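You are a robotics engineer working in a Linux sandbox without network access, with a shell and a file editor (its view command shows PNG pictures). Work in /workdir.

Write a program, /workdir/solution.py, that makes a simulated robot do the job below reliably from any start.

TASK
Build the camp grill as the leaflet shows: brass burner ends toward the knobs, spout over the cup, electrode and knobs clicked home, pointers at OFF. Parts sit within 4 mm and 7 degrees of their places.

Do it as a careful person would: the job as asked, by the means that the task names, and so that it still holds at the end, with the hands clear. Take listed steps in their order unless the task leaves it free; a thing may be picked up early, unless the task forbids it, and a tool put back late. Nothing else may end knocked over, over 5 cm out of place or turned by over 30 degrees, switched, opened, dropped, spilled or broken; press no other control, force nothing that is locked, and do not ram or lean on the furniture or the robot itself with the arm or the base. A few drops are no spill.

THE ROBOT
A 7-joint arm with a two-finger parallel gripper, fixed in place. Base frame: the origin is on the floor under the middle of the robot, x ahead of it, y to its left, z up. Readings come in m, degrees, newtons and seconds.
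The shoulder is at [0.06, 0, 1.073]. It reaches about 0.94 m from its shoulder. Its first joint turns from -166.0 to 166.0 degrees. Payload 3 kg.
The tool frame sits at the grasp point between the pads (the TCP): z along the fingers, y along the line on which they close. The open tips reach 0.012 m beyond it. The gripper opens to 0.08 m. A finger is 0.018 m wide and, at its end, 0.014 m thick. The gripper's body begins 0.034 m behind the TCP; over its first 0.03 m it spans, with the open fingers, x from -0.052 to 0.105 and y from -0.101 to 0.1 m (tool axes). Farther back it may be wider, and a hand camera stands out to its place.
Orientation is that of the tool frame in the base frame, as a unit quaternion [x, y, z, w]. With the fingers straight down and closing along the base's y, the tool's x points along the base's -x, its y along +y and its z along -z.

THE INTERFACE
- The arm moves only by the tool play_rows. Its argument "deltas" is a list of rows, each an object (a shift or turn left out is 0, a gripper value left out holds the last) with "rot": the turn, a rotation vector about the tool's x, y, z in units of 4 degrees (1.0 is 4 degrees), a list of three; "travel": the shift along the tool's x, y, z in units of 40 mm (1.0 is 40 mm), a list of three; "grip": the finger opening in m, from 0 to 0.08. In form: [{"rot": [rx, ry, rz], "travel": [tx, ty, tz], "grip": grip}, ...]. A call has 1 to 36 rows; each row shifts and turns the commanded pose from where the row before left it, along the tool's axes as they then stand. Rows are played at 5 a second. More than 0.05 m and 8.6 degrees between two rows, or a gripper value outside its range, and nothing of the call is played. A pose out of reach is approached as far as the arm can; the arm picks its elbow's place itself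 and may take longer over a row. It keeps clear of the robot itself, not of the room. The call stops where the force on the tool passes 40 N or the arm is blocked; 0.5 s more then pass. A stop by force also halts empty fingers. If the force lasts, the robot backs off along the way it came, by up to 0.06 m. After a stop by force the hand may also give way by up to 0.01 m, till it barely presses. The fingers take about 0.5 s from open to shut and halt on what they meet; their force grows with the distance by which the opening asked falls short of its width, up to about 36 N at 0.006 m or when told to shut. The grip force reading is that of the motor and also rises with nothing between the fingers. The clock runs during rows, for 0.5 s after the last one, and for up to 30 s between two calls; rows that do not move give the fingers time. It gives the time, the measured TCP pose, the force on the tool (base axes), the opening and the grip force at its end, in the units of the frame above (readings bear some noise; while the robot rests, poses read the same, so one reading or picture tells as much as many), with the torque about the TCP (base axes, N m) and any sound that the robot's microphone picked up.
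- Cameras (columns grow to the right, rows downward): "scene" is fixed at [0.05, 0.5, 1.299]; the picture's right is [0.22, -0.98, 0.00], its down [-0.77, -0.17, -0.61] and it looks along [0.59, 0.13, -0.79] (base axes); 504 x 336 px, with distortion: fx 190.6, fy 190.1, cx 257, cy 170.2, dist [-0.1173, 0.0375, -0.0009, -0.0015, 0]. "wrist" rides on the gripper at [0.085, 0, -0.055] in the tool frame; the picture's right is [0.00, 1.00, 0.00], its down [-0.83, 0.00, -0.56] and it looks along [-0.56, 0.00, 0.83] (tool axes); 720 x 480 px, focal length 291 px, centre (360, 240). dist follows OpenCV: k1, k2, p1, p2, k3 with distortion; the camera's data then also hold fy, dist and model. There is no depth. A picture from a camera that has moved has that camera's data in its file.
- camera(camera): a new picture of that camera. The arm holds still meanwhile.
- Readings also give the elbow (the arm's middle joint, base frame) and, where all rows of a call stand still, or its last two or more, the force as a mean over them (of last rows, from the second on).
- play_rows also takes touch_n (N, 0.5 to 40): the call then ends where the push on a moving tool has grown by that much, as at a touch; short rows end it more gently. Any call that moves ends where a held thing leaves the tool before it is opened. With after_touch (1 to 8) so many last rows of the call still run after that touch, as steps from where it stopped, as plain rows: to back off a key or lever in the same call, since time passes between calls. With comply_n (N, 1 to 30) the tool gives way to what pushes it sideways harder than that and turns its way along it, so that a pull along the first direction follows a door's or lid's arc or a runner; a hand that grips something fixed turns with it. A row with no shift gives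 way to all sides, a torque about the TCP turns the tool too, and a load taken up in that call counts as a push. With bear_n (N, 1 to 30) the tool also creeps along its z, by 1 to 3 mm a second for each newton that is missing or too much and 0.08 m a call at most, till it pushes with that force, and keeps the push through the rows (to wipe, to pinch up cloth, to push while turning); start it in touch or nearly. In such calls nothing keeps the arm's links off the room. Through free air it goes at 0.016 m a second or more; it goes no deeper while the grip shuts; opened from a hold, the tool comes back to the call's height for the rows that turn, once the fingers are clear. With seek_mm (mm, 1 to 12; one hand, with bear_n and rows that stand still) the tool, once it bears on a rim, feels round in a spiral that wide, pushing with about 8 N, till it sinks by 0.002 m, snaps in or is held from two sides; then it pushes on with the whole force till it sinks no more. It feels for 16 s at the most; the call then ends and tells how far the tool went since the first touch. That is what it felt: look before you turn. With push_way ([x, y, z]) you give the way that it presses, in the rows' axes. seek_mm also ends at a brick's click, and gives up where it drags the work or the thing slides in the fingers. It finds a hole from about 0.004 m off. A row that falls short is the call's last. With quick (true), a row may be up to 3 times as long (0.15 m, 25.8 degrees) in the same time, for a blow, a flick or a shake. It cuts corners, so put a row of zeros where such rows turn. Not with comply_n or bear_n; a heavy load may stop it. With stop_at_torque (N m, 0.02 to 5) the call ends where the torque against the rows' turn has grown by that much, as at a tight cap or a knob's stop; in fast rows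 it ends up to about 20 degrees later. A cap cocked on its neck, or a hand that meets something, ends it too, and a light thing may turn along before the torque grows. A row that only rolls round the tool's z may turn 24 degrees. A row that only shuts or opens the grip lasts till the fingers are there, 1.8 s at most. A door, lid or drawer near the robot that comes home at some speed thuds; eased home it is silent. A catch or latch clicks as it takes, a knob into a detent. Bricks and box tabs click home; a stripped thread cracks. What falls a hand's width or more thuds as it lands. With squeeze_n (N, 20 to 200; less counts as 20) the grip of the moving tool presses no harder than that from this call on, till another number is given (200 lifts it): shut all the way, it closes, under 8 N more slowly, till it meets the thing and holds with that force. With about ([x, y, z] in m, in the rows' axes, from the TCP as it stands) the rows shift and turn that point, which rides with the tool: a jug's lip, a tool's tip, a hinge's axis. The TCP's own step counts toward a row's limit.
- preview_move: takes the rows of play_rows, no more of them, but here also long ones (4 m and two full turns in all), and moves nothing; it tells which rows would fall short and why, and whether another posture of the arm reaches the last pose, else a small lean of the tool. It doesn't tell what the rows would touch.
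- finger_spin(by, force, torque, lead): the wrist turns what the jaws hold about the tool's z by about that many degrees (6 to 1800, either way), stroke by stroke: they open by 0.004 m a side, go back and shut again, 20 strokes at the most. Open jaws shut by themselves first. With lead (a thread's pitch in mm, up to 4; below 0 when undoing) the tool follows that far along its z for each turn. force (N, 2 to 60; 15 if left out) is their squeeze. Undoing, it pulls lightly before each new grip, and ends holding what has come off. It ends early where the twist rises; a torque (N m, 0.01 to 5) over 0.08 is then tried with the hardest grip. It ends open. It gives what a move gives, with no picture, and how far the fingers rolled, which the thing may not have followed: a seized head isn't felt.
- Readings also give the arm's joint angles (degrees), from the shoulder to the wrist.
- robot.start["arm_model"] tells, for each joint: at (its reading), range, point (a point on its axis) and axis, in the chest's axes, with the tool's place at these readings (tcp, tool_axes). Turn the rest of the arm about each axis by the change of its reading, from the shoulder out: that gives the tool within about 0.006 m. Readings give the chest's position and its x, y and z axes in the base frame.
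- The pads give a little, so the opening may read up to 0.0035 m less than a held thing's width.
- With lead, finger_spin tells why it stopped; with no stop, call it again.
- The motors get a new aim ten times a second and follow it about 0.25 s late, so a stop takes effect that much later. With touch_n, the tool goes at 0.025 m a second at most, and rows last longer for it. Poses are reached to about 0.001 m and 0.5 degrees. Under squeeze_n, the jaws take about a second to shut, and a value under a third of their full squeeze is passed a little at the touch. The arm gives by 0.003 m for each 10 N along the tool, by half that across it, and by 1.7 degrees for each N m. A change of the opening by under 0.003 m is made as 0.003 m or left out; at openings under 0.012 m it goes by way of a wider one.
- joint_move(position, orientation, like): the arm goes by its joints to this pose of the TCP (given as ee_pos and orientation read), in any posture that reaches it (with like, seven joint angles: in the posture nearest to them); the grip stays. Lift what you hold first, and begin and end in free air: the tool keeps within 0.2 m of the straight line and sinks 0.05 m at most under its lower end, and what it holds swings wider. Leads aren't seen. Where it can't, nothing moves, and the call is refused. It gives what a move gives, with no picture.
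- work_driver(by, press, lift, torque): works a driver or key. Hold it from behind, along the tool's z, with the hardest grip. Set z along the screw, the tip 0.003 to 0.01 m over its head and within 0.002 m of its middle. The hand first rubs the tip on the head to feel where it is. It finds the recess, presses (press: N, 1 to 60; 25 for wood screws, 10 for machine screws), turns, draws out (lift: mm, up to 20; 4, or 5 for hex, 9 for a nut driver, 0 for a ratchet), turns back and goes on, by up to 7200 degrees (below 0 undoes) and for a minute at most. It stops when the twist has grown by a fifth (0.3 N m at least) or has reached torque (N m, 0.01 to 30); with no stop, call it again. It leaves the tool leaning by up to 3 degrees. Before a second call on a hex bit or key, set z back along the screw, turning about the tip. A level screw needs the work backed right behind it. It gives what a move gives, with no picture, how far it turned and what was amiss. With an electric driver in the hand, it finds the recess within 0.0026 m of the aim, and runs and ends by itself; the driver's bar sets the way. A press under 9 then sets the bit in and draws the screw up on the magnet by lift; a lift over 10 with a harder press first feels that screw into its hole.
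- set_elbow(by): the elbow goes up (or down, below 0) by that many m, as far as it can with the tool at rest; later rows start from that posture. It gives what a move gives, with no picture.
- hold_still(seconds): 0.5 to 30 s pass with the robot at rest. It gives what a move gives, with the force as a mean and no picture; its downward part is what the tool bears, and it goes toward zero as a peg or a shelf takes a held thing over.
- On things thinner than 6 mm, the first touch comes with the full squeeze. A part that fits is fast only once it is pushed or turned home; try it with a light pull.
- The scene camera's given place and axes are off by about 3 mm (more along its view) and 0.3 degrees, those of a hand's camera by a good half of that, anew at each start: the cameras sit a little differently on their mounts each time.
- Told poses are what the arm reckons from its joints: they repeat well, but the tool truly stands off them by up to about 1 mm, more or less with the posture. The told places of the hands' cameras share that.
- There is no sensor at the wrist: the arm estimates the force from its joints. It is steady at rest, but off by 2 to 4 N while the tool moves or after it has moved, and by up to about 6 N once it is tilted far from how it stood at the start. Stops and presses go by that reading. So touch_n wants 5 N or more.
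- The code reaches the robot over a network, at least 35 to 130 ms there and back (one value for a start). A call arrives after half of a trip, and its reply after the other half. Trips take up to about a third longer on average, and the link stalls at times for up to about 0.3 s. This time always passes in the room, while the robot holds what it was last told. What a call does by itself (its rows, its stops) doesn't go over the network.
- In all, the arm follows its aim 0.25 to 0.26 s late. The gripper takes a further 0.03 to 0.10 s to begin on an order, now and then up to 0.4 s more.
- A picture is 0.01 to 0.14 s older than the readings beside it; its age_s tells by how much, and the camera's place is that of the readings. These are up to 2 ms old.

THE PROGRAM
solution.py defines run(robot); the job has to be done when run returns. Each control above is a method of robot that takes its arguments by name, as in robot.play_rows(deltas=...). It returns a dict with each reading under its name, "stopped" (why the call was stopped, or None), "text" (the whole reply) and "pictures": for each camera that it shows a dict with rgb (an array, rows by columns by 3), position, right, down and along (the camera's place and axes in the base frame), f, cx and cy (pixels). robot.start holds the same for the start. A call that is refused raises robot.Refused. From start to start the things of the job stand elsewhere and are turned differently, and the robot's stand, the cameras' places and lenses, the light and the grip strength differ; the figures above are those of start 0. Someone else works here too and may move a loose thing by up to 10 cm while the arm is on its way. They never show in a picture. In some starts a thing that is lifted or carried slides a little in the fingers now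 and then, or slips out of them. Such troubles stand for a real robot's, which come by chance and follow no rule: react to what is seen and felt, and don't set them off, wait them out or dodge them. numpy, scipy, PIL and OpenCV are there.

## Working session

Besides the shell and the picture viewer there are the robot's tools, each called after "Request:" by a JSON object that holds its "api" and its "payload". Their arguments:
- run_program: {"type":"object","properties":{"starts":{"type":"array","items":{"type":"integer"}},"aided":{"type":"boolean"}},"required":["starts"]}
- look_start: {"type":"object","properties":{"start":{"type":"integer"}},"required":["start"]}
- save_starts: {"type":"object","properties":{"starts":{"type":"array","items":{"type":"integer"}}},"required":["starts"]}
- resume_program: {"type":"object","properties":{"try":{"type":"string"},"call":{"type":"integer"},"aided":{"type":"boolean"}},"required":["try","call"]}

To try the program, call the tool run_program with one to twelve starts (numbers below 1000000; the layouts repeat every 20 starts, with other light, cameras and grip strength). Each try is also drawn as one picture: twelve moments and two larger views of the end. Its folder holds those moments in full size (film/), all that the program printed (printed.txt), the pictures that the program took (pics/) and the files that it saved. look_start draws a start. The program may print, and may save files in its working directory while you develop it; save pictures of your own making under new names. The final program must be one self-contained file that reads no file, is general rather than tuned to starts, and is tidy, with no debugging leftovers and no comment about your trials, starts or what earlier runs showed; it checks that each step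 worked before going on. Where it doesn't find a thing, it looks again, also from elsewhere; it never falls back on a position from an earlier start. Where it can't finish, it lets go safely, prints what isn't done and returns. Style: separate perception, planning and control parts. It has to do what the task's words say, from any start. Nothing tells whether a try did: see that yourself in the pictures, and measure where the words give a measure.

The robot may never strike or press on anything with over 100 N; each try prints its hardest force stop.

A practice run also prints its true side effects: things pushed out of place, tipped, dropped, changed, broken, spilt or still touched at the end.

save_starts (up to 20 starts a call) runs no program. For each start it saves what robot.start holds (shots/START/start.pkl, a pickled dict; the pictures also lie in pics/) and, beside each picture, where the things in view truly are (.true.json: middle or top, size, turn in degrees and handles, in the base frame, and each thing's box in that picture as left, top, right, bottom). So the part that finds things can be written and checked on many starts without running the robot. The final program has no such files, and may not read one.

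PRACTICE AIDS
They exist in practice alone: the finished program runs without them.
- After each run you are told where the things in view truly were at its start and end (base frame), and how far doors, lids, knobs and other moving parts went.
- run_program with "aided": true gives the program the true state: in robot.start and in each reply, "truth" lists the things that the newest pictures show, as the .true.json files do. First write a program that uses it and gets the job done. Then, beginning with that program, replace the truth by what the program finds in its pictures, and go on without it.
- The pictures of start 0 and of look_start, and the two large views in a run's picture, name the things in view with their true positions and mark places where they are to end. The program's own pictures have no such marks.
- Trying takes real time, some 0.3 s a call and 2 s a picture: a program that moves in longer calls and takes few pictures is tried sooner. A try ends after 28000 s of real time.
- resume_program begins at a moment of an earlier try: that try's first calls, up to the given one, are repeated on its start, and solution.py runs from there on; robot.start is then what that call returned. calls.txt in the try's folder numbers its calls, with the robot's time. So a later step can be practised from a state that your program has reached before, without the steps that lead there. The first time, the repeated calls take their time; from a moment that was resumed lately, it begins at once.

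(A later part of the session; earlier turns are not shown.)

```bash
cd /workdir && ls && wc -l src/* dev/*.py && cat dev/calls.py && cat dev/trace.py && cat dev/spy.py
```

```text
dev
pics
runs
shots
solution.py
src
start0
tmp
    17 src/00_head.py
   214 src/10_geometry.py
   233 src/20_models.py
   152 src/25_kinds.py
    67 src/27_relief.py
   229 src/30_fit.py
   200 src/35_search.py
   207 src/40_world.py
    72 src/50_kinematics.py
   315 src/60_planner.py
    96 src/70_arm.py
   168 src/75_scout.py
   174 src/80_hands.py
   108 src/90_job.py
    82 dev/base.py
     4 dev/build.py
    10 dev/calls.py
    40 dev/data.py
    13 dev/e1.py
    27 dev/e2.py
    30 dev/e3.py
    16 dev/e4.py
     3 dev/ed.py
    11 dev/lib.py
    19 dev/lm.py
    21 dev/logs.py
    19 dev/mkstate.py
    13 dev/mm.py
    19 dev/ov.py
    30 dev/rect.py
     9 dev/slips.py
    22 dev/spy.py
    12 dev/state.py
    76 dev/tools.py
    49 dev/trace.py
    36 dev/x1.py
  2813 total
import pickle,sys,glob,numpy as np
np.set_printoptions(precision=1,suppress=True,linewidth=200)
L=pickle.load(open(sorted(glob.glob(f'/workdir/runs/{sys.argv[1]}*/log.pkl'))[0],'rb'))
skip={'stopped','text','time','ee_pos','orientation','contact_force','ft_torque','gripper_width','grip_force','joint angles','elbow',"joints allow a turn about the tool's z of",'chest position','chest axes','truth','mean force'}
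for a in sys.argv[2:]:
    lo,hi=map(int,a.split(':'))
    for i in range(lo,min(hi,len(L['calls']))):
        n,kw,r=L['calls'][i]
        if 'ee_pos' not in r: continue
        print(i+1,n[:4],len(kw.get('deltas',[])),{k:v for k,v in kw.items() if k!='deltas'},'t%.1f'%r['time'],np.array(r['ee_pos'])*1e3,'F',np.array(r['contact_force']),'T',r['ft_torque'],'o%.1f'%(r['gripper_width']*1e3),'g',r['grip_force'],(r['stopped'] or '')[:110],{k:v for k,v in r.items() if k not in skip} or '')
import traceback
_LOG=[]
def _say(*a):
    _LOG.append(f'[{len(_S.calls)}|v{len(_S.views)-1}] '+' '.join(str(x) for x in a))
np.set_printoptions(precision=1,suppress=True,linewidth=200)
def _wrap(cls,name,after=None,before=None):
    f=getattr(cls,name)
    def g(self,*a,**k):
        b=before(self,*a,**k) if before else None
        r=f(self,*a,**k)
        if after: after(self,r,b,*a,**k)
        return r
    setattr(cls,name,g)
_wrap(World,'refit',before=lambda s,t,*a,**k:t.pose.copy(),after=lambda s,r,b,t,*a,**k:_say('refit',t.kind.name,'%.2f'%t.support,to_twist(inverse(b)@t.pose),'z%.1f'%t.pose[2,3]))
def _look_after(s,r,b):
    _S.views[-1]['world']=[(t.kind.name,t.pose.copy(),t.seat) for t in s.world.things]
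    if s.load:
        _S.views[-1]['load']=(s.load.kind.name,s.hold.copy(),b)
        _say('hold','%.2f'%s.load.support,to_twist(s.hold@inverse(b)),'o%.1f'%s.arm.opening,'F',s.arm.force)
_wrap(Scout,'look',before=lambda s:None if s.hold is None else s.hold.copy(),after=_look_after)
_wrap(Handler,'sink',after=lambda s,r,b,goal,h,*a,**k:_say('sink',h[-1],'err',(s.arm.pose-goal)[:3,3],rotation_vector(inverse(goal)@s.arm.pose),'F',s.arm.force,str(s.arm.stopped)[:30]))
_wrap(Handler,'swing',after=lambda s,r,b,p,o:s.scout.grip.tilt and _say('swing',o,s.scout.grip.tilt,to_twist(inverse(p)@s.arm.pose@s.scout.hold),'o%.1f'%s.arm.opening,'F',s.arm.force,str(s.arm.stopped)[:30]))
_wrap(Handler,'guide',after=lambda s,r,b,p,*a:len(p)==5 and _say('guide',to_twist(inverse(p[-1])@s.arm.pose@s.scout.hold),'F',s.arm.force,str(s.arm.stopped)[:30]))
_wrap(Planner,'best_plan',after=lambda s,r,b,t,*a:_say('plan',t.kind.name,r and ('%.1f o%.1f w%.1f'%(r.cost,r.opening,r.grip.width),r.grip.tool[:3,3],'h%.0f'%heading_of(t.pose@r.grip.tool),'p%.0f'%(180-tilt_of(t.pose@r.grip.tool)),r.way and len(r.way),r.place and (r.place.host.kind.name,r.place.seat,round(tilt_of(r.place.pose))))))
_wrap(Planner,'hindrance',after=lambda s,r,b,t:_say('hindrance',r and r.kind.name))
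_wrap(Arm,'take_usual_posture',after=lambda s,r,b:_say('unwound',s.joints.round(),s.stopped))
_wrap(Handler,'close_on',after=lambda s,r,b,t,p:_say('closed o%.1f'%s.arm.opening,'F',s.arm.force))
_wrap(Handler,'lower',after=lambda s,r,b,g,*a:_say('lower',r,'short %.1f'%(s.arm.pose[2,3]-g[2,3]),'clicks',s.arm.clicks))
_wrap(Scout,'travel',after=lambda s,r,b,*a:abs(s.arm.joints[2])>25 and _say('q',s.arm.joints.round().astype(int)))
def _truth(kind=None): return [(t['centre'],t['yaw'],t['tilt']) for t in _S.truth or [] if t['name'].split()[-1] in kind.name+' tube'*(kind is BURNER)]
_wrap(World,'strays',after=lambda s,r,b,k,*a:_say('stray',k.name,[('%.2f'%q,apply(p,k.shape.middle),'%.0f %.0f'%(yaw_of(p),tilt_of(p))) for q,p in r[:3]],'TRUE',_truth(k)))
_wrap(World,'find_moved',after=lambda s,r,b,t,*a:_say('moved',t.kind.name,r,t.pose[:3,3]))
_wrap(Job,'recover',before=lambda s,t:_say('RECOVER',t,s.scout.load and s.scout.load.kind.name,s.arm.pose[:3,3],s.arm.stopped))
def _inst(s,r,b,t,*a):
    if t.seat is not None: _say('seat',t.kind.name,apply(inverse(s.world.seat_pose(t.kind,t.seat)),t.middle)-t.kind.shape.middle)
_wrap(Job,'move',after=_inst)
MOST_TROUBLES=6
_print=print
def print(*a):
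    _say('>>',*a)
_run=run
def run(robot):
    global _S
    _S=Spy(robot); t0=time.process_time()
    try: _run(_S)
    except Exception: _say(traceback.format_exc()); _print(traceback.format_exc()[-300:])
    finally:
        _print([l.split('>> ')[1] for l in _LOG if '>> ' in l and 'in place' not in l][:9])
        _say('cpu %.0f'%(time.process_time()-t0)); open('trace.txt','w').write('\n'.join(_LOG)+'\n'); _S.save()
import pickle, time
class Spy:
    """development only: logs calls, pictures and truth"""
    def __init__(s,robot):
        s.r=robot; s.start=robot.start; s.Refused=robot.Refused; s.calls=[]; s.truth=robot.start.get('truth'); s.views=[]; s.notes=[]
    def __getattr__(s,name):
        f=getattr(s.r,name)
        def call(**kw):
            rep=f(**kw)
            if rep.get('truth'): s.truth=rep['truth']
            s.calls.append((name,kw,{k:v for k,v in rep.items() if k!='pictures'}))
            return rep
        return call
    def save(s):
        pickle.dump(dict(views=s.views,calls=s.calls,notes=s.notes,start={k:v for k,v in s.start.items() if k!='pictures'}),open('log.pkl','wb'))
_look=Arm.look
def _spy_look(self):
    v=_look(self); s=self.robot
    v.index=len(s.views)
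    s.views.append(dict(jpg=cv2.imencode('.png',v.rgb)[1],f=v.focal,cx=v.centre[0]+.5,cy=v.centre[1]+.5,tool=v.tool.copy(),opening=v.opening,mount=v.lens.mount.copy(),white=v.lens.white.copy(),truth=s.truth,joints=self.joints,call=len(s.calls)))
    return v
Arm.look=_spy_look
```

```bash
cd /workdir && cat src/00_head.py src/10_geometry.py src/20_models.py src/25_kinds.py
```

```text
"""Builds the camp grill with the wrist camera's help.

Order of work, as on the leaflet: electrode, burners, flame shields, grease cup,
knobs, cooking plate, wind guards.
"""

from contextlib import suppress
from copy import copy
from dataclasses import dataclass, replace
from functools import cached_property
from itertools import product

import cv2
import numpy as np
from scipy.ndimage import minimum_filter
from scipy.spatial import ConvexHull
from scipy.spatial.transform import Rotation
# ----------------------------------------------------------------------------
# Geometry: poses are 4 x 4 matrices, lengths are in mm and angles in degrees
# ----------------------------------------------------------------------------

UP = np.array([0.0, 0.0, 1.0])


def unit(v):
    v = np.asarray(v, float)
    return v / np.maximum(np.linalg.norm(v, axis=-1, keepdims=True), 1e-12)


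def frame(rotation=None, position=(0, 0, 0)):
    pose = np.eye(4)
    if rotation is not None:
        pose[:3, :3] = rotation
    pose[:3, 3] = position
    return pose


def shift(x=0.0, y=0.0, z=0.0):
    return frame(None, (x, y, z))


def turn(x=0.0, y=0.0, z=0.0):
    """The turn by a rotation vector."""
    return frame(cv2.Rodrigues(np.radians([x, y, z]).astype(float))[0])


def planar(x, y, z, yaw):
    return shift(x, y, z) @ turn(z=yaw)


def inverse(pose):
    return frame(pose[:3, :3].T, -pose[:3, :3].T @ pose[:3, 3])


def apply(pose, points):
    return np.asarray(points, float) @ pose[:3, :3].T + pose[:3, 3]


def rotation_vector(pose):
    return np.degrees(Rotation.from_matrix(pose[:3, :3]).as_rotvec())


def from_twist(twist):
    return shift(*twist[:3]) @ turn(*twist[3:])


def to_twist(pose):
    return np.r_[pose[:3, 3], rotation_vector(pose)]


def yaw_of(pose):
    return np.degrees(np.arctan2(pose[1, 0], pose[0, 0]))


def tilt_of(pose):
    return np.degrees(np.arccos(np.clip(pose[2, 2], -1, 1)))


def wrap(angle):
    return (angle + 180.0) % 360.0 - 180.0


def gap(a, b):
    """Distance and angle between two poses."""
    twist = to_twist(inverse(a) @ b)
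    return np.linalg.norm(twist[:3]), np.linalg.norm(twist[3:])


def blend(a, b, share):
    between = a @ turn(*(share * rotation_vector(inverse(a) @ b)))
    between[:3, 3] = a[:3, 3] + share * (b[:3, 3] - a[:3, 3])
    return between


def raised(pose, height):
    return shift(z=height) @ pose


def grid_of(*axes):
    """All combinations of the values, one in each row."""
    return np.stack(np.meshgrid(*axes, indexing="ij"), -1).reshape(-1, len(axes)).astype(float)


def ring_points(centre, axis, radius, count):
    """Points round an axis, with their tangents."""
    first = unit(np.cross(axis, np.eye(3)[np.abs(axis).argmin()]))
    second = np.cross(unit(axis), first)
    angle = (np.arange(count)[:, None] + 0.5) * 2 * np.pi / count
    return (centre + radius * (np.cos(angle) * first + np.sin(angle) * second),
            np.cos(angle) * second - np.sin(angle) * first)


class Shape:
    """A rigid thing: convex solids, the edges that show in pictures, and coloured spots."""

    def __init__(self, spacing):
        self.spacing = spacing
        self.planes, self.corners, self.rods, self.paints = [], [], [], []
        self.points = np.zeros((0, 3))
        self.tangents = np.zeros((0, 3))
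        self.edge_ids = np.zeros(0, int)
        self.fine = np.zeros(0, bool)

    def _add_edge(self, points, tangents, fine=False):
        self.fine = np.r_[self.fine, np.full(len(points), fine)]
        number = self.edge_ids.max(initial=-1) + 1
        self.points = np.vstack([self.points, points])
        self.tangents = np.vstack([self.tangents, np.broadcast_to(tangents, points.shape)])
        self.edge_ids = np.r_[self.edge_ids, np.full(len(points), number)]

    def _between(self, a, b):
        count = max(2, round(np.linalg.norm(b - a) / self.spacing))
        return a + (np.arange(count)[:, None] + 0.7) / (count + 0.4) * (b - a)

    def line(self, *corners, fine=False):
        """A fine edge counts only from close by, once the pose is nearly right."""
        corners = np.array(corners, float)
        for a, b in zip(corners[:-1], corners[1:]):
            self._add_edge(self._between(a, b), unit(b - a), fine)

    def loop(self, *corners):
        self.line(*corners, corners[0])

    def rectangle(self, xs, ys, z):
        self.loop((xs[0], ys[0], z), (xs[1], ys[0], z), (xs[1], ys[1], z), (xs[0], ys[1], z))

    def circle(self, centre, radius, axis=UP, fine=False):
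        self._add_edge(*ring_points(centre, axis, radius, max(8, 2 * round(np.pi * radius / self.spacing))), fine)

    def solid(self, corners):
        corners = np.array(corners, float)
        self.planes.append(np.unique(ConvexHull(corners).equations.round(5), axis=0))
        self.corners.append(corners)

    def block(self, xs, ys, zs):
        self.solid(grid_of(xs, ys, zs))

    def rod(self, a, b, radius, outline=True):
        """A cylinder from a to b; its outline depends on where it is seen from."""
        a, b = np.array(a, float), np.array(b, float)
        self.solid(np.vstack([ring_points(end, b - a, radius, 12)[0] for end in (a, b)]))
        if outline:
            self.rods.append((self._between(a, b), unit(b - a), radius))

    def paint(self, colour, xs, ys, zs):
        self.paints.append((colour, grid_of(xs, ys, zs)))

    def attach(self, other, pose, with_marks):
        """Takes in the solids of another shape, and its edges and colours if asked."""
        self.planes += [planes @ inverse(pose) for planes in other.planes]
        self.corners += [apply(pose, corners) for corners in other.corners]
        if with_marks:
            self._add_edge(apply(pose, other.points), other.tangents @ pose[:3, :3].T, other.fine)
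            self.rods += [(apply(pose, core), pose[:3, :3] @ axis, radius) for core, axis, radius in other.rods]
            self.paints += [(colour, apply(pose, points)) for colour, points in other.paints]

    @cached_property
    def hull(self):
        corners = np.vstack(self.corners)
        return corners[ConvexHull(corners).vertices]

    @cached_property
    def middle(self):
        return (self.hull.min(0) + self.hull.max(0)) / 2

    def edges_from(self, eye):
        """Edge points and their tangents, with the rods' outlines as seen from eye."""
        points, tangents = [self.points], [self.tangents]
        for core, axis, radius in self.rods:
            across = np.cross(axis, eye - core[0])
            share = radius / max(np.linalg.norm(across), 1e-6)
            if share < 0.7:
                for side in (-1, 1):
                    normal = share * np.cross(unit(across), axis) + side * np.sqrt(1 - share ** 2) * unit(across)
                    points.append(core + radius * normal)
                    tangents.append(np.tile(axis, (len(core), 1)))
        return np.vstack(points), np.vstack(tangents)

    def hides(self, eye, points, margin=-0.25):
        """Which points lie behind the solids, grown by margin, as seen from eye."""
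        hidden = np.zeros(len(points), bool)
        rays = (points - eye).astype(np.float32)
        spans = np.maximum(np.linalg.norm(rays, axis=1), 1e-6)
        nearest = np.clip(rays @ (self.middle - eye) / spans ** 2, 0, 1)[:, None] * rays + eye - self.middle
        if not (np.linalg.norm(nearest, axis=1) < np.linalg.norm(self.hull - self.middle, axis=1).max() + 1).any():
            return hidden
        for planes in self.planes:
            room = (margin - planes[:, 3] - planes[:, :3] @ eye).astype(np.float32)[:, None]
            rate = planes[:, :3].astype(np.float32) @ rays.T
            rate[rate == 0] = 1e-9
            share = room / rate
            enter = np.where(rate < 0, share, 0).max(0)
            leave = np.where(rate > 0, share, 1).min(0)
            hidden |= np.maximum(enter, 0) < np.minimum(leave, 1)
        return hidden

    def touches(self, points, margin):
        """Whether any of the points lies in the solids, grown by margin."""
        return any(((planes[:, :3] @ points.T + planes[:, 3:]).max(0) < margin).any() for planes in self.planes)

    def skin(self, spacing):
        """Points that cover the solids' faces, at most about spacing apart."""
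        points = []
        for corners in self.corners:
            for a, b, c in corners[ConvexHull(corners).simplices]:
                counts = [int(np.linalg.norm(end - a) / spacing) + 2 for end in (b, c)]
                shares = grid_of(*(np.linspace(0, 1, count) for count in counts))
                shares[shares.sum(1) > 1] /= shares[shares.sum(1) > 1].sum(1, keepdims=True)
                points.append(a + shares @ [b - a, c - a])
        points = np.vstack(points)
        return points[np.unique(np.round(points / (0.7 * spacing)), axis=0, return_index=True)[1]]
# ----------------------------------------------------------------------------
# Models: each thing has its origin in the middle of its underside
# ----------------------------------------------------------------------------

TABLE_TOP = 740.0
TRAY_FLOOR = 4.0
SIDES = (-1, 1)
POSTS = [(95 * end, 78 * side) for end in SIDES for side in SIDES]
POST_TOP = 82
FINGER_TIP = 12.0
GUARD_SEATS = {130: [planar(127.8 * end, 0, 60, 90) for end in SIDES], 190: [shift(0, 97.8, 60)]}     # by length


def finger_shape(opening, margin=0.0):
    """Both fingers in the tool frame."""
    shape = Shape(1.5)
    xs, inner = (-9 - margin, 9 + margin), opening / 2
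    for side in SIDES:
        shape.block(xs, (side * (inner - margin), side * (inner + 14.3 + margin)), (-6 - margin, FINGER_TIP))
        shape.solid([(x, side * (inner + y), z) for x in xs
                     for y, z in ((8 - margin, -6), (15.5 + margin, -6), (26.5 + margin, -22),
                                  (26.5 + margin, -45), (12 - 3 * margin, -45))])
    return shape


def hand_shape():
    """The gripper's body, the camera and the wrist in the tool frame."""
    shape = Shape(4)
    shape.solid([(x * half, y, z) for x in SIDES for y in (-102, 102) for half, z in ((22, -34), (32, -60), (32, -105))])
    shape.block((-53, -20), (-15, 15), (-100, -43))
    shape.block((64, 106), (-19, 19), (-90, -39))
    shape.block((20, 100), (-19, 19), (-110, -62))
    shape.rod((0, 0, -100), (0, 0, -250), 55)
    return shape


def channel_shape():
    """The guide for one end of a wind guard; the origin is at the guard's lower corner."""
    shape = Shape(1.2)
    shape.block((-11.3, 3.4), (-4.6, 4.6), (-5, 22))
    shape.line((-11, -4.6, 22), (3.4, -4.6, 22), (3.4, 4.6, 22), (-11, 4.6, 22))
    shape.line((-11, -3.05, 22), (0.55, -3.05, 22), (0.55, 3.05, 22), (-11, 3.05, 22), fine=True)
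    return shape


def firebox_shape():
    """x points to the knobs, y away from the cup holder."""
    shape = Shape(4)
    shape.rectangle((-119.9, 119.9), (-89.85, 89.85), 73.9)
    shape.rectangle((-117.1, 117.1), (-87.1, 87.1), 73.9)
    shape.rectangle((-117, 117), (-87, 87), 20.3)
    shape.line((120, -89.85, 59), (190, -89.85, 59), (190, 89.85, 59), (120, 89.85, 59))
    shape.rectangle((-32, 32), (-141.5, -94.5), 44.5)
    shape.block((-120, 120), (-90, 90), (16, 20))
    shape.block((120, 190), (-90, 90), (16, 59))
    shape.block((-32, 32), (-141.5, -94.5), (25, 29))
    shape.paint("dark", (145, 185), (-20, 0, 20), (59,))
    shape.paint("red", (-118.5, 118.5), (-60, -20, 20, 60), (74,))
    shape.paint("red", (-60, -20, 20, 60), (-88.5, 88.5), (74,))
    shape.paint("red", (-70, -50, 50, 70), (-90, 90), (45,))
    shape.paint("red", (-120,), (-30, 0, 30), (45,))
    shape.rod((0, 0, 20), (0, 0, 32), 7.4)
    shape.spacing = 2
    shape.circle((0, 0, 31.8), 7.35)
    shape.circle((0, 0, 31.8), 3.45)
    for x, y in POSTS:
        shape.circle((x, y, 81.8), 8)
        shape.circle((x, y, 81.8), 4.4)
    shape.spacing = 4
    for x, y in POSTS:
        shape.rod((x, y, 20), (x, y, POST_TOP), 8)
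    for side in SIDES:
        shape.block((-120, 120), (87 * side, 90 * side), (20, 74))
        shape.block((117 * side, 120 * side), (-90, 90), (20, 74))
        shape.block((29 * side, 32 * side), (-141.5, -94.5), (29, 44))
        shape.block((-32, 32), (-118 + 21 * side, -118 + 23.5 * side), (29, 44))
        shape.block((161.3, 168.7), (42 * side, 48 * side), (59, 74.5))
        shape.rectangle((161.8, 168.2), (42.5 * side, 47.5 * side), 75)
        for end in SIDES:
            shape.block((101.3 * end, 117 * end), (22.5 * side, 67.5 * side), (20, 52))
            shape.line((101.4 * end, 22.5 * side, 51.8), (101.4 * end, 67.5 * side, 51.8))
            shape.line((116.8 * end, 26 * side, 52), (116.8 * end, 64 * side, 52))
            for y in (45 + 20.5 * end, 45 + 22.5 * end):
                shape.block((104.5 * side, 117 * side), (y - 1, y + 1), (52, 61))
                shape.block((104.5 * side, 117 * side), (-y - 1, -y + 1), (52, 61))
        for x in (-75, 55):
            shape.block((x - 5, x + 5), (32 * side, 58 * side), (20, 28.5))
            for end in SIDES:
                shape.line((x + 4.7 * end, 34 * side, 28.4), (x + 4.7 * end, 56 * side, 28.4))
                shape.block((x - 5, x + 5), (45 * side + 11 * end, 45 * side + 13.5 * end), (28, 39))
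    for length, seats in GUARD_SEATS.items():
        for seat, angle in product(seats, (0, 180)):
            shape.attach(channel_shape(), seat @ turn(z=angle) @ shift(length / 2), True)
    return shape


def tray_shape(width, holder=False):
    """y points to the end where the wind guards stand."""
    shape = Shape(5)
    x, y = width / 2, 165
    shape.rectangle((-x, x), (-y, y), 14)
    shape.rectangle((3 - x, x - 3), (3 - y, y - 3), 14)
    shape.rectangle((3 - x, x - 3), (3 - y, y - 3), TRAY_FLOOR)
    shape.block((-x, x), (-y, y), (0, TRAY_FLOOR))
    for side in SIDES:
        shape.block((-x, x), (side * y, side * (y - 3)), (0, 14))
        shape.block((side * x, side * (x - 3)), (-y, y), (0, 14))
    shape.paint("tan", (3 - x, x - 3), (-140, -70, 0, 70, 140), (14,))
    shape.paint("tan", (-90, -30, 30, 90), (3 - y, y - 3), (14,))
    if holder:
        for x, y, _ in ring_points((19.5, -135, 0), UP, 6.2, 8)[0]:
            shape.block((x - 1.5, x + 1.5), (y - 1.5, y + 1.5), (TRAY_FLOOR, 15))
    return shape


def leaflet_shape():
    """The sheet leans back along y; two dark drawings lie near its lower edge."""
    shape = Shape(12)
    sheet = shift(0, -96.5, 5.5) @ turn(x=54.3)
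    corners = apply(sheet, [(-210, 0, 0), (210, 0, 0), (210, 322, 0), (-210, 322, 0)])
    shape.loop(*corners)
    shape.spacing = 3
    shape.loop(*apply(sheet, [(62, 25, 0), (148, 25, 0), (148, 73, 0), (62, 73, 0)]))
    shape.solid([*corners, (-210, 97, 0), (210, 97, 0)])
    shape.paints.append(("dark", apply(sheet, grid_of((-120, -100, 75, 95, 115), (55,), (0,)))))
    shape.paints.append(("red", apply(sheet, [(-135, 34, 0), (-100, 24, 0), (-85, 20, 0), (-72, 17, 0)])))
    shape.paints.append(("white", apply(sheet, grid_of((-185, -30, 30, 185), (25, 55), (0,)))))
    return shape


def electrode_shape():
    """The thick pin points down."""
    shape = Shape(1.5)
    shape.rod((0, 0, 0), (0, 0, 9.5), 2.4)
    shape.rod((0, 0, 9.5), (0, 0, 36), 6.5)
    shape.rod((0, 0, 36), (0, 0, 44), 1.0)
    shape.circle((0, 0, 0.2), 2.3)
    shape.circle((0, 0, 9.6), 6.3)
    shape.circle((0, 0, 36.3), 6.3)
    shape.paints.append(("white", np.vstack([ring_points((0, 0, z), UP, 6.5, 12)[0] for z in (15, 23, 31)])))
    shape.paint("white", (-3, 3), (-3, 3), (37,))
    return shape


def burner_shape():
    """The brass end points along x."""
    shape = Shape(4)
    shape.solid([(x + end * inset, side * (10 - inset), z) for x, end in ((-100, 1), (74.8, -1)) for side in SIDES
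                 for inset, z in ((0, 0), (0, 13.5), (2, 16))])
    shape.rectangle((-98.8, 74), (-8.8, 8.8), 15.2)
    shape.spacing = 2
    shape.rod((75, 0, 8), (99.7, 0, 8), 7.4)
    shape.circle((99.7, 0, 8), 7.3, (1, 0, 0))
    for x, y in grid_of(61.7 - 7.015 * np.arange(23), (-4, 4)):
        shape.circle((x, y, 16), 1.25, fine=True)
    shape.paint("brass", (81, 87, 93), (-3, 3), (15,))
    shape.paint("steel", (-85, -45, -5, 35, 65), (0,), (16,))
    return shape


def shield_shape():
    shape = Shape(4)
    profile = [(-20, 0), (-20, 10), (0, 19), (20, 10), (20, 0)]
    shape.solid([(x, y, z) for x in (-115.5, 115.5) for y, z in profile])
    for y, z in profile:
        shape.line((-115.5, y, z), (115.5, y, z))
    shape.spacing = 2
    for end in SIDES:
        shape.line(*[(115.5 * end, y, z) for y, z in profile[1:-1]])
    shape.paint("dark", np.linspace(-108, 108, 9), (-13, 13), (13.5,))
    return shape


def cup_shape():
    shape = Shape(2)
    shape.solid([*grid_of((-25, 25), (-19.6, 19.6), (0, 35.8)), *grid_of((-27.6, 27.6), (-17, 17), (0, 35.8))])
    for side in SIDES:
        for x, y in ((27.7, 19.7), (26.4, 18.4)):
            shape.line((-23, y * side, 35.8), (23, y * side, 35.8))
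            shape.line((x * side, -15, 35.8), (x * side, 15, 35.8))
        shape.line((-22, 19.5 * side, 0.5), (22, 19.5 * side, 0.5))
        shape.line((27.5 * side, -14, 0.5), (27.5 * side, 14, 0.5))
    shape.paint("steel", (-18, 0, 18), (-10, 10), (35.8,))
    return shape


def knob_shape():
    """The orange pointer lies along -x."""
    shape = Shape(1.5)
    shape.rod((0, 0, 1.7), (0, 0, 14.3), 16.6)
    shape.rod((0, 0, 0), (0, 0, 18.2), 15.4, outline=False)
    for height, radius in ((0.2, 5.3), (0.2, 15.6), (1.7, 16.65), (13.8, 16.7), (18.1, 15.85)):
        shape.circle((0, 0, height), radius)
    shape.block((-15.2, 15.2), (-5.3, 5.3), (18, 28.1))
    shape.rectangle((-15.3, 15.3), (-5.5, 5.5), 28.2)
    shape.rectangle((-15.2, -1.8), (-2.05, 2.05), 29.4)
    shape.paint("orange", (-13, -9, -5), (0,), (29.4,))
    shape.paint("dark", (3, 8, 13), (0,), (29,))
    shape.paint("dark", (-7, 0, 7), (-11, 11), (0, 18.4))
    shape.paints.append(("dark", ring_points((0, 0, 8), UP, 16.6, 8)[0]))
    return shape


def plate_shape():
    """The spout points along -y; the origin is level with the ends of the four pins."""
    shape = Shape(4)
    shape.block((-117.7, 117.7), (-87.8, 87.8), (9, 12.7))
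    shape.block((-12, 12), (-104, -87), (9, 12.5))
    shape.block((-117.7, 117.7), (84.4, 87.8), (12, 30))
    shape.line((-12, -88, 12.5), (-12, -104, 12.5), (12, -104, 12.5), (12, -88, 12.5))
    for side in SIDES:
        shape.block((114.4 * side, 117.7 * side), (-87.8, 87.8), (12, 30))
        shape.block((12 * side, 117.7 * side), (-87.8, -84.4), (12, 30))
        for x, y, z in ((117.7, 87.8, 30), (114.4, 84.4, 30), (114.4, 84.4, 12.7), (117.7, 87.8, 9)):
            shape.line((0, y, z), (x * side, y, z), (x * side, -y, z), (12 * side, -y, z))
    for x, y in POSTS:
        shape.rod((x, y, 0), (x, y, 9), 3, outline=False)
    shape.paint("dark", (-100, -35, 35, 100), (-70, 0, 70), (13,))
    shape.paint("dark", (-6, 6), (-100, -95), (13,))
    return shape


def guard_shape(length):
    shape = Shape(3)
    half = length / 2
    profile = [(-half, 0), (-half, 52), (16 - half, 68), (half - 16, 68), (half, 52), (half, 0)]
    shape.solid([(x, y, z) for y in (-1.4, 1.4) for x, z in profile])
    for side in SIDES:
        shape.loop(*[(x, 1.35 * side, z) for x, z in profile])
    shape.spacing = 0.08        # seen edge-on, only the corners tell where it is along its length
    for x, z in profile[1:-1]:
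        shape.line((x, -0.8, z), (x, 0.8, z))
    return shape
# ----------------------------------------------------------------------------
# Models: how each kind of thing rests, is gripped and is seated
# ----------------------------------------------------------------------------

def tool_down(heading, pitch=0.0):
    """Fingers down with the camera looking toward heading; pitch leans the fingers that way."""
    return turn(z=heading) @ turn(y=180 - pitch)


@dataclass(eq=False)
class Grip:
    tool: np.ndarray            # the tool's pose in the part's frame
    width: float
    cost: float = 0.0
    tilt: float = 0.0           # how far the part is tipped up while it is carried
    bottoms: bool = False       # the fingertips go down till they touch


@dataclass(eq=False)
class Kind:
    name: str
    shape: Shape
    count: int = 1
    span: float = 360.0         # the turn after which it looks the same
    round: bool = False
    packed: tuple = (frame(),)  # how it may lie in its tray
    rests: tuple = (frame(),)   # how it may lie on a level top
    leans: tuple = ()           # how else it may end up after a fall
    floor: float = None         # the height of its floor, if parts may be laid on that
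    grips: tuple = ()
    spare_grips: tuple = ()     # those that only serve to lay it down elsewhere
    presses: tuple = ()         # where the fingertips may rest on it to slide it
    seats: tuple = ()           # its places in the firebox's frame
    stands: tuple = ()          # places there from which a lying one can be taken to its seat
    entry: float = 0.0          # how far above its seat it meets its guides
    way_in: tuple = ()          # the poses through which it goes into its guides, in the seat's frame
    aside: float = 0.0          # how far from the side the first close look is taken
    squeeze: float = 200.0
    push: float = 0.0           # the force that clicks it home


def turned_alike(kind, pose, step=30):
    """The poses at which a part sits just as well as at this one; a round one is turned in steps."""
    return [pose @ turn(z=angle) for angle in np.arange(0, 360, step if kind.round else kind.span)]


def pinches(points, headings, width, pitches=(0,), cost=0.0, reach_cost=0.01):
    """Grips from above; those near the part's middle and with an upright tool cost least."""
    return [Grip(shift(*point) @ tool_down(heading, pitch), width,
                 cost + reach_cost * np.hypot(*point[:2]) + abs(pitch) / 30)
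            for point in points for heading in headings for pitch in pitches]


def pinches_all_round(centre, headings, width, depths):
    """Grips from every side about the closing line, with the tool's point so far short of the centre."""
    return [Grip(shift(*centre) @ tool_down(heading, pitch) @ shift(z=-depth), width, depth / 10)
            for heading in headings for pitch in range(0, 360, 15) for depth in depths]


def lying(rest, grips):
    """Grips that are told for a part lying as in rest, in the part's own frame."""
    return [replace(grip, tool=inverse(rest) @ grip.tool) for grip in grips]


ALONG_Y, ALONG_X, ALL_ROUND = (0, 180), (90, 270), range(0, 360, 30)
LEANS = (0, -10, 10, -20, 20)
ON_ITS_SIDE = shift(0, 22, 6.5) @ turn(x=90)


def electrode_kind():
    """A lying electrode is first stood in a post. A hemmed-in one is pinched by its ends, above its pins."""
    across = [Grip(shift(0, -along, 14 + abs(pitch) / 6.5) @ tool_down(90, pitch), 13, abs(pitch) / 30 + abs(along - 2) / 10)
              for along in (2, 6, -2) for pitch in (0, -10, 10, 20)]
    off_middle = [Grip(shift(0, -along, FINGER_TIP + tip) @ tool_down(heading), 13, abs(along) / 10 + tip / 5)
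                  for along in (1, 6, 10, 14, 17, -4, -8, -12, -15) for heading in ALONG_X for tip in (2, 5, 8)]
    by_ends = [Grip(shift(0, -0.75, 6.5) @ tool_down(heading, pitch) @ shift(aside, 0, -FINGER_TIP - above), 26.5,
                    above + abs(pitch) / 40 + (aside / 6) ** 2, bottoms=True)
               for heading, pitch, above, aside in grid_of(ALONG_Y, range(-30, 31, 10), (2.8, 4.2), (0, -3.5, 3.5, -6, 6))]
    return Kind("electrode", electrode_shape(), round=True, packed=(shift(z=2), ON_ITS_SIDE), rests=(ON_ITS_SIDE,),
                leans=[turn(x=angle) for angle in (0, 25, 50, 70, 110, 130, 155, 180)],
                grips=pinches([(0, 0, 29)], ALL_ROUND, 13, (0, -15, 15)) + lying(ON_ITS_SIDE, across),
                spare_grips=lying(ON_ITS_SIDE, off_middle + by_ends), seats=(shift(0, 0, 22.5),), entry=9, push=25,
                stands=[shift(x, y, POST_TOP - 9.5) for x, y in POSTS])


def tipped(angle):
    """The plate in its own frame, opened like a lid about its back pins, or its front pins for an angle below 0."""
    hinge = shift(0, 78 * np.sign(angle), 2.5)
    return raised(hinge, 10 * np.sin(np.radians(abs(angle)))) @ turn(x=-angle) @ inverse(hinge)


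def plate_grips():
    """Held level by its rim the plate pries the fingers open, so it is carried hanging."""
    return [Grip(shift(x, 86 * side, 26) @ tool_down(heading), 4, (40 - tilt) / 8 + (x / 25) ** 2, -side * tilt, True)
            for x, side in ((0, 1), (-25, 1), (25, 1), (-20, -1), (20, -1), (-35, -1), (35, -1))
            for heading in ALONG_Y for tilt in (40, 34, 28, 22, 15)]


def guard_kind(name, length):
    """A guard has little play lengthwise: one corner goes in first and is slid to its channel's end.

    One that lies flat is pinched by its edges and propped on the plate's rim, where its faces can be gripped.
    """
    seats, corner = GUARD_SEATS[length], shift(length / 2)
    slanted = corner @ turn(y=np.degrees(7 / length)) @ inverse(corner)
    way_in = [shift(x, 0, z) @ slanted for x, z in ((-3, 26), (-3, 18), (2.2, 18))] + [shift(2.2, 0, 10), shift(0, 0, 8)]
    points = grid_of(np.linspace(22 - length / 2, length / 2 - 22, 7), (0,), (61,))
    grips = [grip for pitch in (12, 22, 0, -12, 32, -22, 42)
             for grip in pinches(points, ALONG_Y, 2.8, (pitch,), (abs(pitch - 12) - abs(pitch)) / 30, 0.025)]
    flat = [shift(z=1.4) @ turn(x=90) @ turn(z=angle) @ shift(z=-34) for angle in (0, 180)]
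    by_edges = [Grip(shift(x, 0, FINGER_TIP + tip) @ tool_down(heading), 68, abs(x) / 15 + tip / 5, bottoms=True)
                for x in (0, -15, 15, -30, 30) for heading in ALONG_Y for tip in (0.6, 1.6, 2.8)]
    stands = [turn(z=angle) @ shift(0, -rim, PLATE_SEAT + 30) @ turn(x=66) @ shift(0, 4.5, -40)
              for angle, rim in ((0, 84.4), (180, 84.4), (90, 114.4), (270, 114.4)) if rim < 90 or length < 160]
    return Kind(name, guard_shape(length), len(seats), 180, rests=flat[:1], grips=grips,
                leans=[turn(x=angle) for angle in (0, 15, 30, 45, 135, 150, 165)],
                spare_grips=lying(flat[0], by_edges) + lying(flat[1], by_edges),
                seats=seats, stands=stands, entry=22, way_in=way_in, aside=60)


PLATE_SEAT = 73.3
FIREBOX = Kind("firebox", firebox_shape())
LEAFLET = Kind("leaflet", leaflet_shape())
BURNER_TRAY = Kind("burner tray", tray_shape(260), span=180, floor=TRAY_FLOOR)
PLATE_TRAY = Kind("plate tray", tray_shape(270, holder=True), span=180, floor=TRAY_FLOOR)
ELECTRODE = electrode_kind()
BURNER = Kind("burner", burner_shape(), 2, rests=[turn(x=angle) for angle in (0, 90, 180, 270)],
              grips=pinches(grid_of((0, -20, 20, -40, 40), (0,), (16,)), ALONG_Y, 20, LEANS),
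              seats=[shift(0, 45 * side, 29) for side in SIDES], entry=11)
SHIELD = Kind("flame shield", shield_shape(), 2, 180, rests=[turn(x=angle) for angle in (0, 156)],
              grips=pinches(grid_of((0, -25, 25, -50, 50), (0,), (14,)), ALONG_Y, 40)
              + pinches(grid_of((0, -25, 25, -50, 50), (0,), (15.2,)), ALONG_Y, 40, (-10, 10), 0.6),
              presses=pinches([(0, 14 * side, 16.7 + FINGER_TIP) for side in SIDES], ALONG_X, 70, LEANS),
              seats=[shift(0, 45 * side, 52) for side in SIDES], entry=10)
CUP = Kind("grease cup", cup_shape(), span=180,
           rests=[frame(), turn(x=90), turn(x=-90), turn(y=90), turn(y=-90), turn(x=180)],
           grips=pinches([(0, 0, 31)], ALONG_X, 55.2, LEANS)
           + pinches([(-27, 0, 31), (27, 0, 31)], ALONG_X, 1.2, LEANS, 1.0)
           + pinches([(0, -19, 31), (0, 19, 31)], ALONG_Y, 1.2, LEANS, 1.0),
           spare_grips=pinches_all_round((0, 0, 18), ALONG_X, 55.2, (4, 12))
           + pinches_all_round((0, 0, 18), ALONG_Y, 39.2, (4, 12)),
           seats=(shift(0, -118, 29),), entry=16, squeeze=20)
KNOB = Kind("knob", knob_shape(), 2,
            rests=[frame(), turn(x=131), turn(x=-131), turn(x=180), *(turn(x=90) @ turn(z=angle) for angle in ALL_ROUND)],
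            grips=pinches([(0, 0, 31.8)], ALONG_Y, 11) + pinches([(0, 0, 15)], ALL_ROUND, 33, cost=1.5),
            spare_grips=pinches_all_round((0, 0, 9), range(0, 360, 15), 33, (0, 6)),
            seats=[shift(165, 45 * side, 61.5) for side in SIDES], entry=14, push=25)
PLATE = Kind("cooking plate", plate_shape(), floor=12.7, grips=plate_grips(), seats=(shift(z=PLATE_SEAT),), entry=9)
SHORT_GUARD = guard_kind("short wind guard", 130)
LONG_GUARD = guard_kind("long wind guard", 190)

ORDER = (ELECTRODE, BURNER, SHIELD, CUP, KNOB, PLATE, SHORT_GUARD, LONG_GUARD)
```

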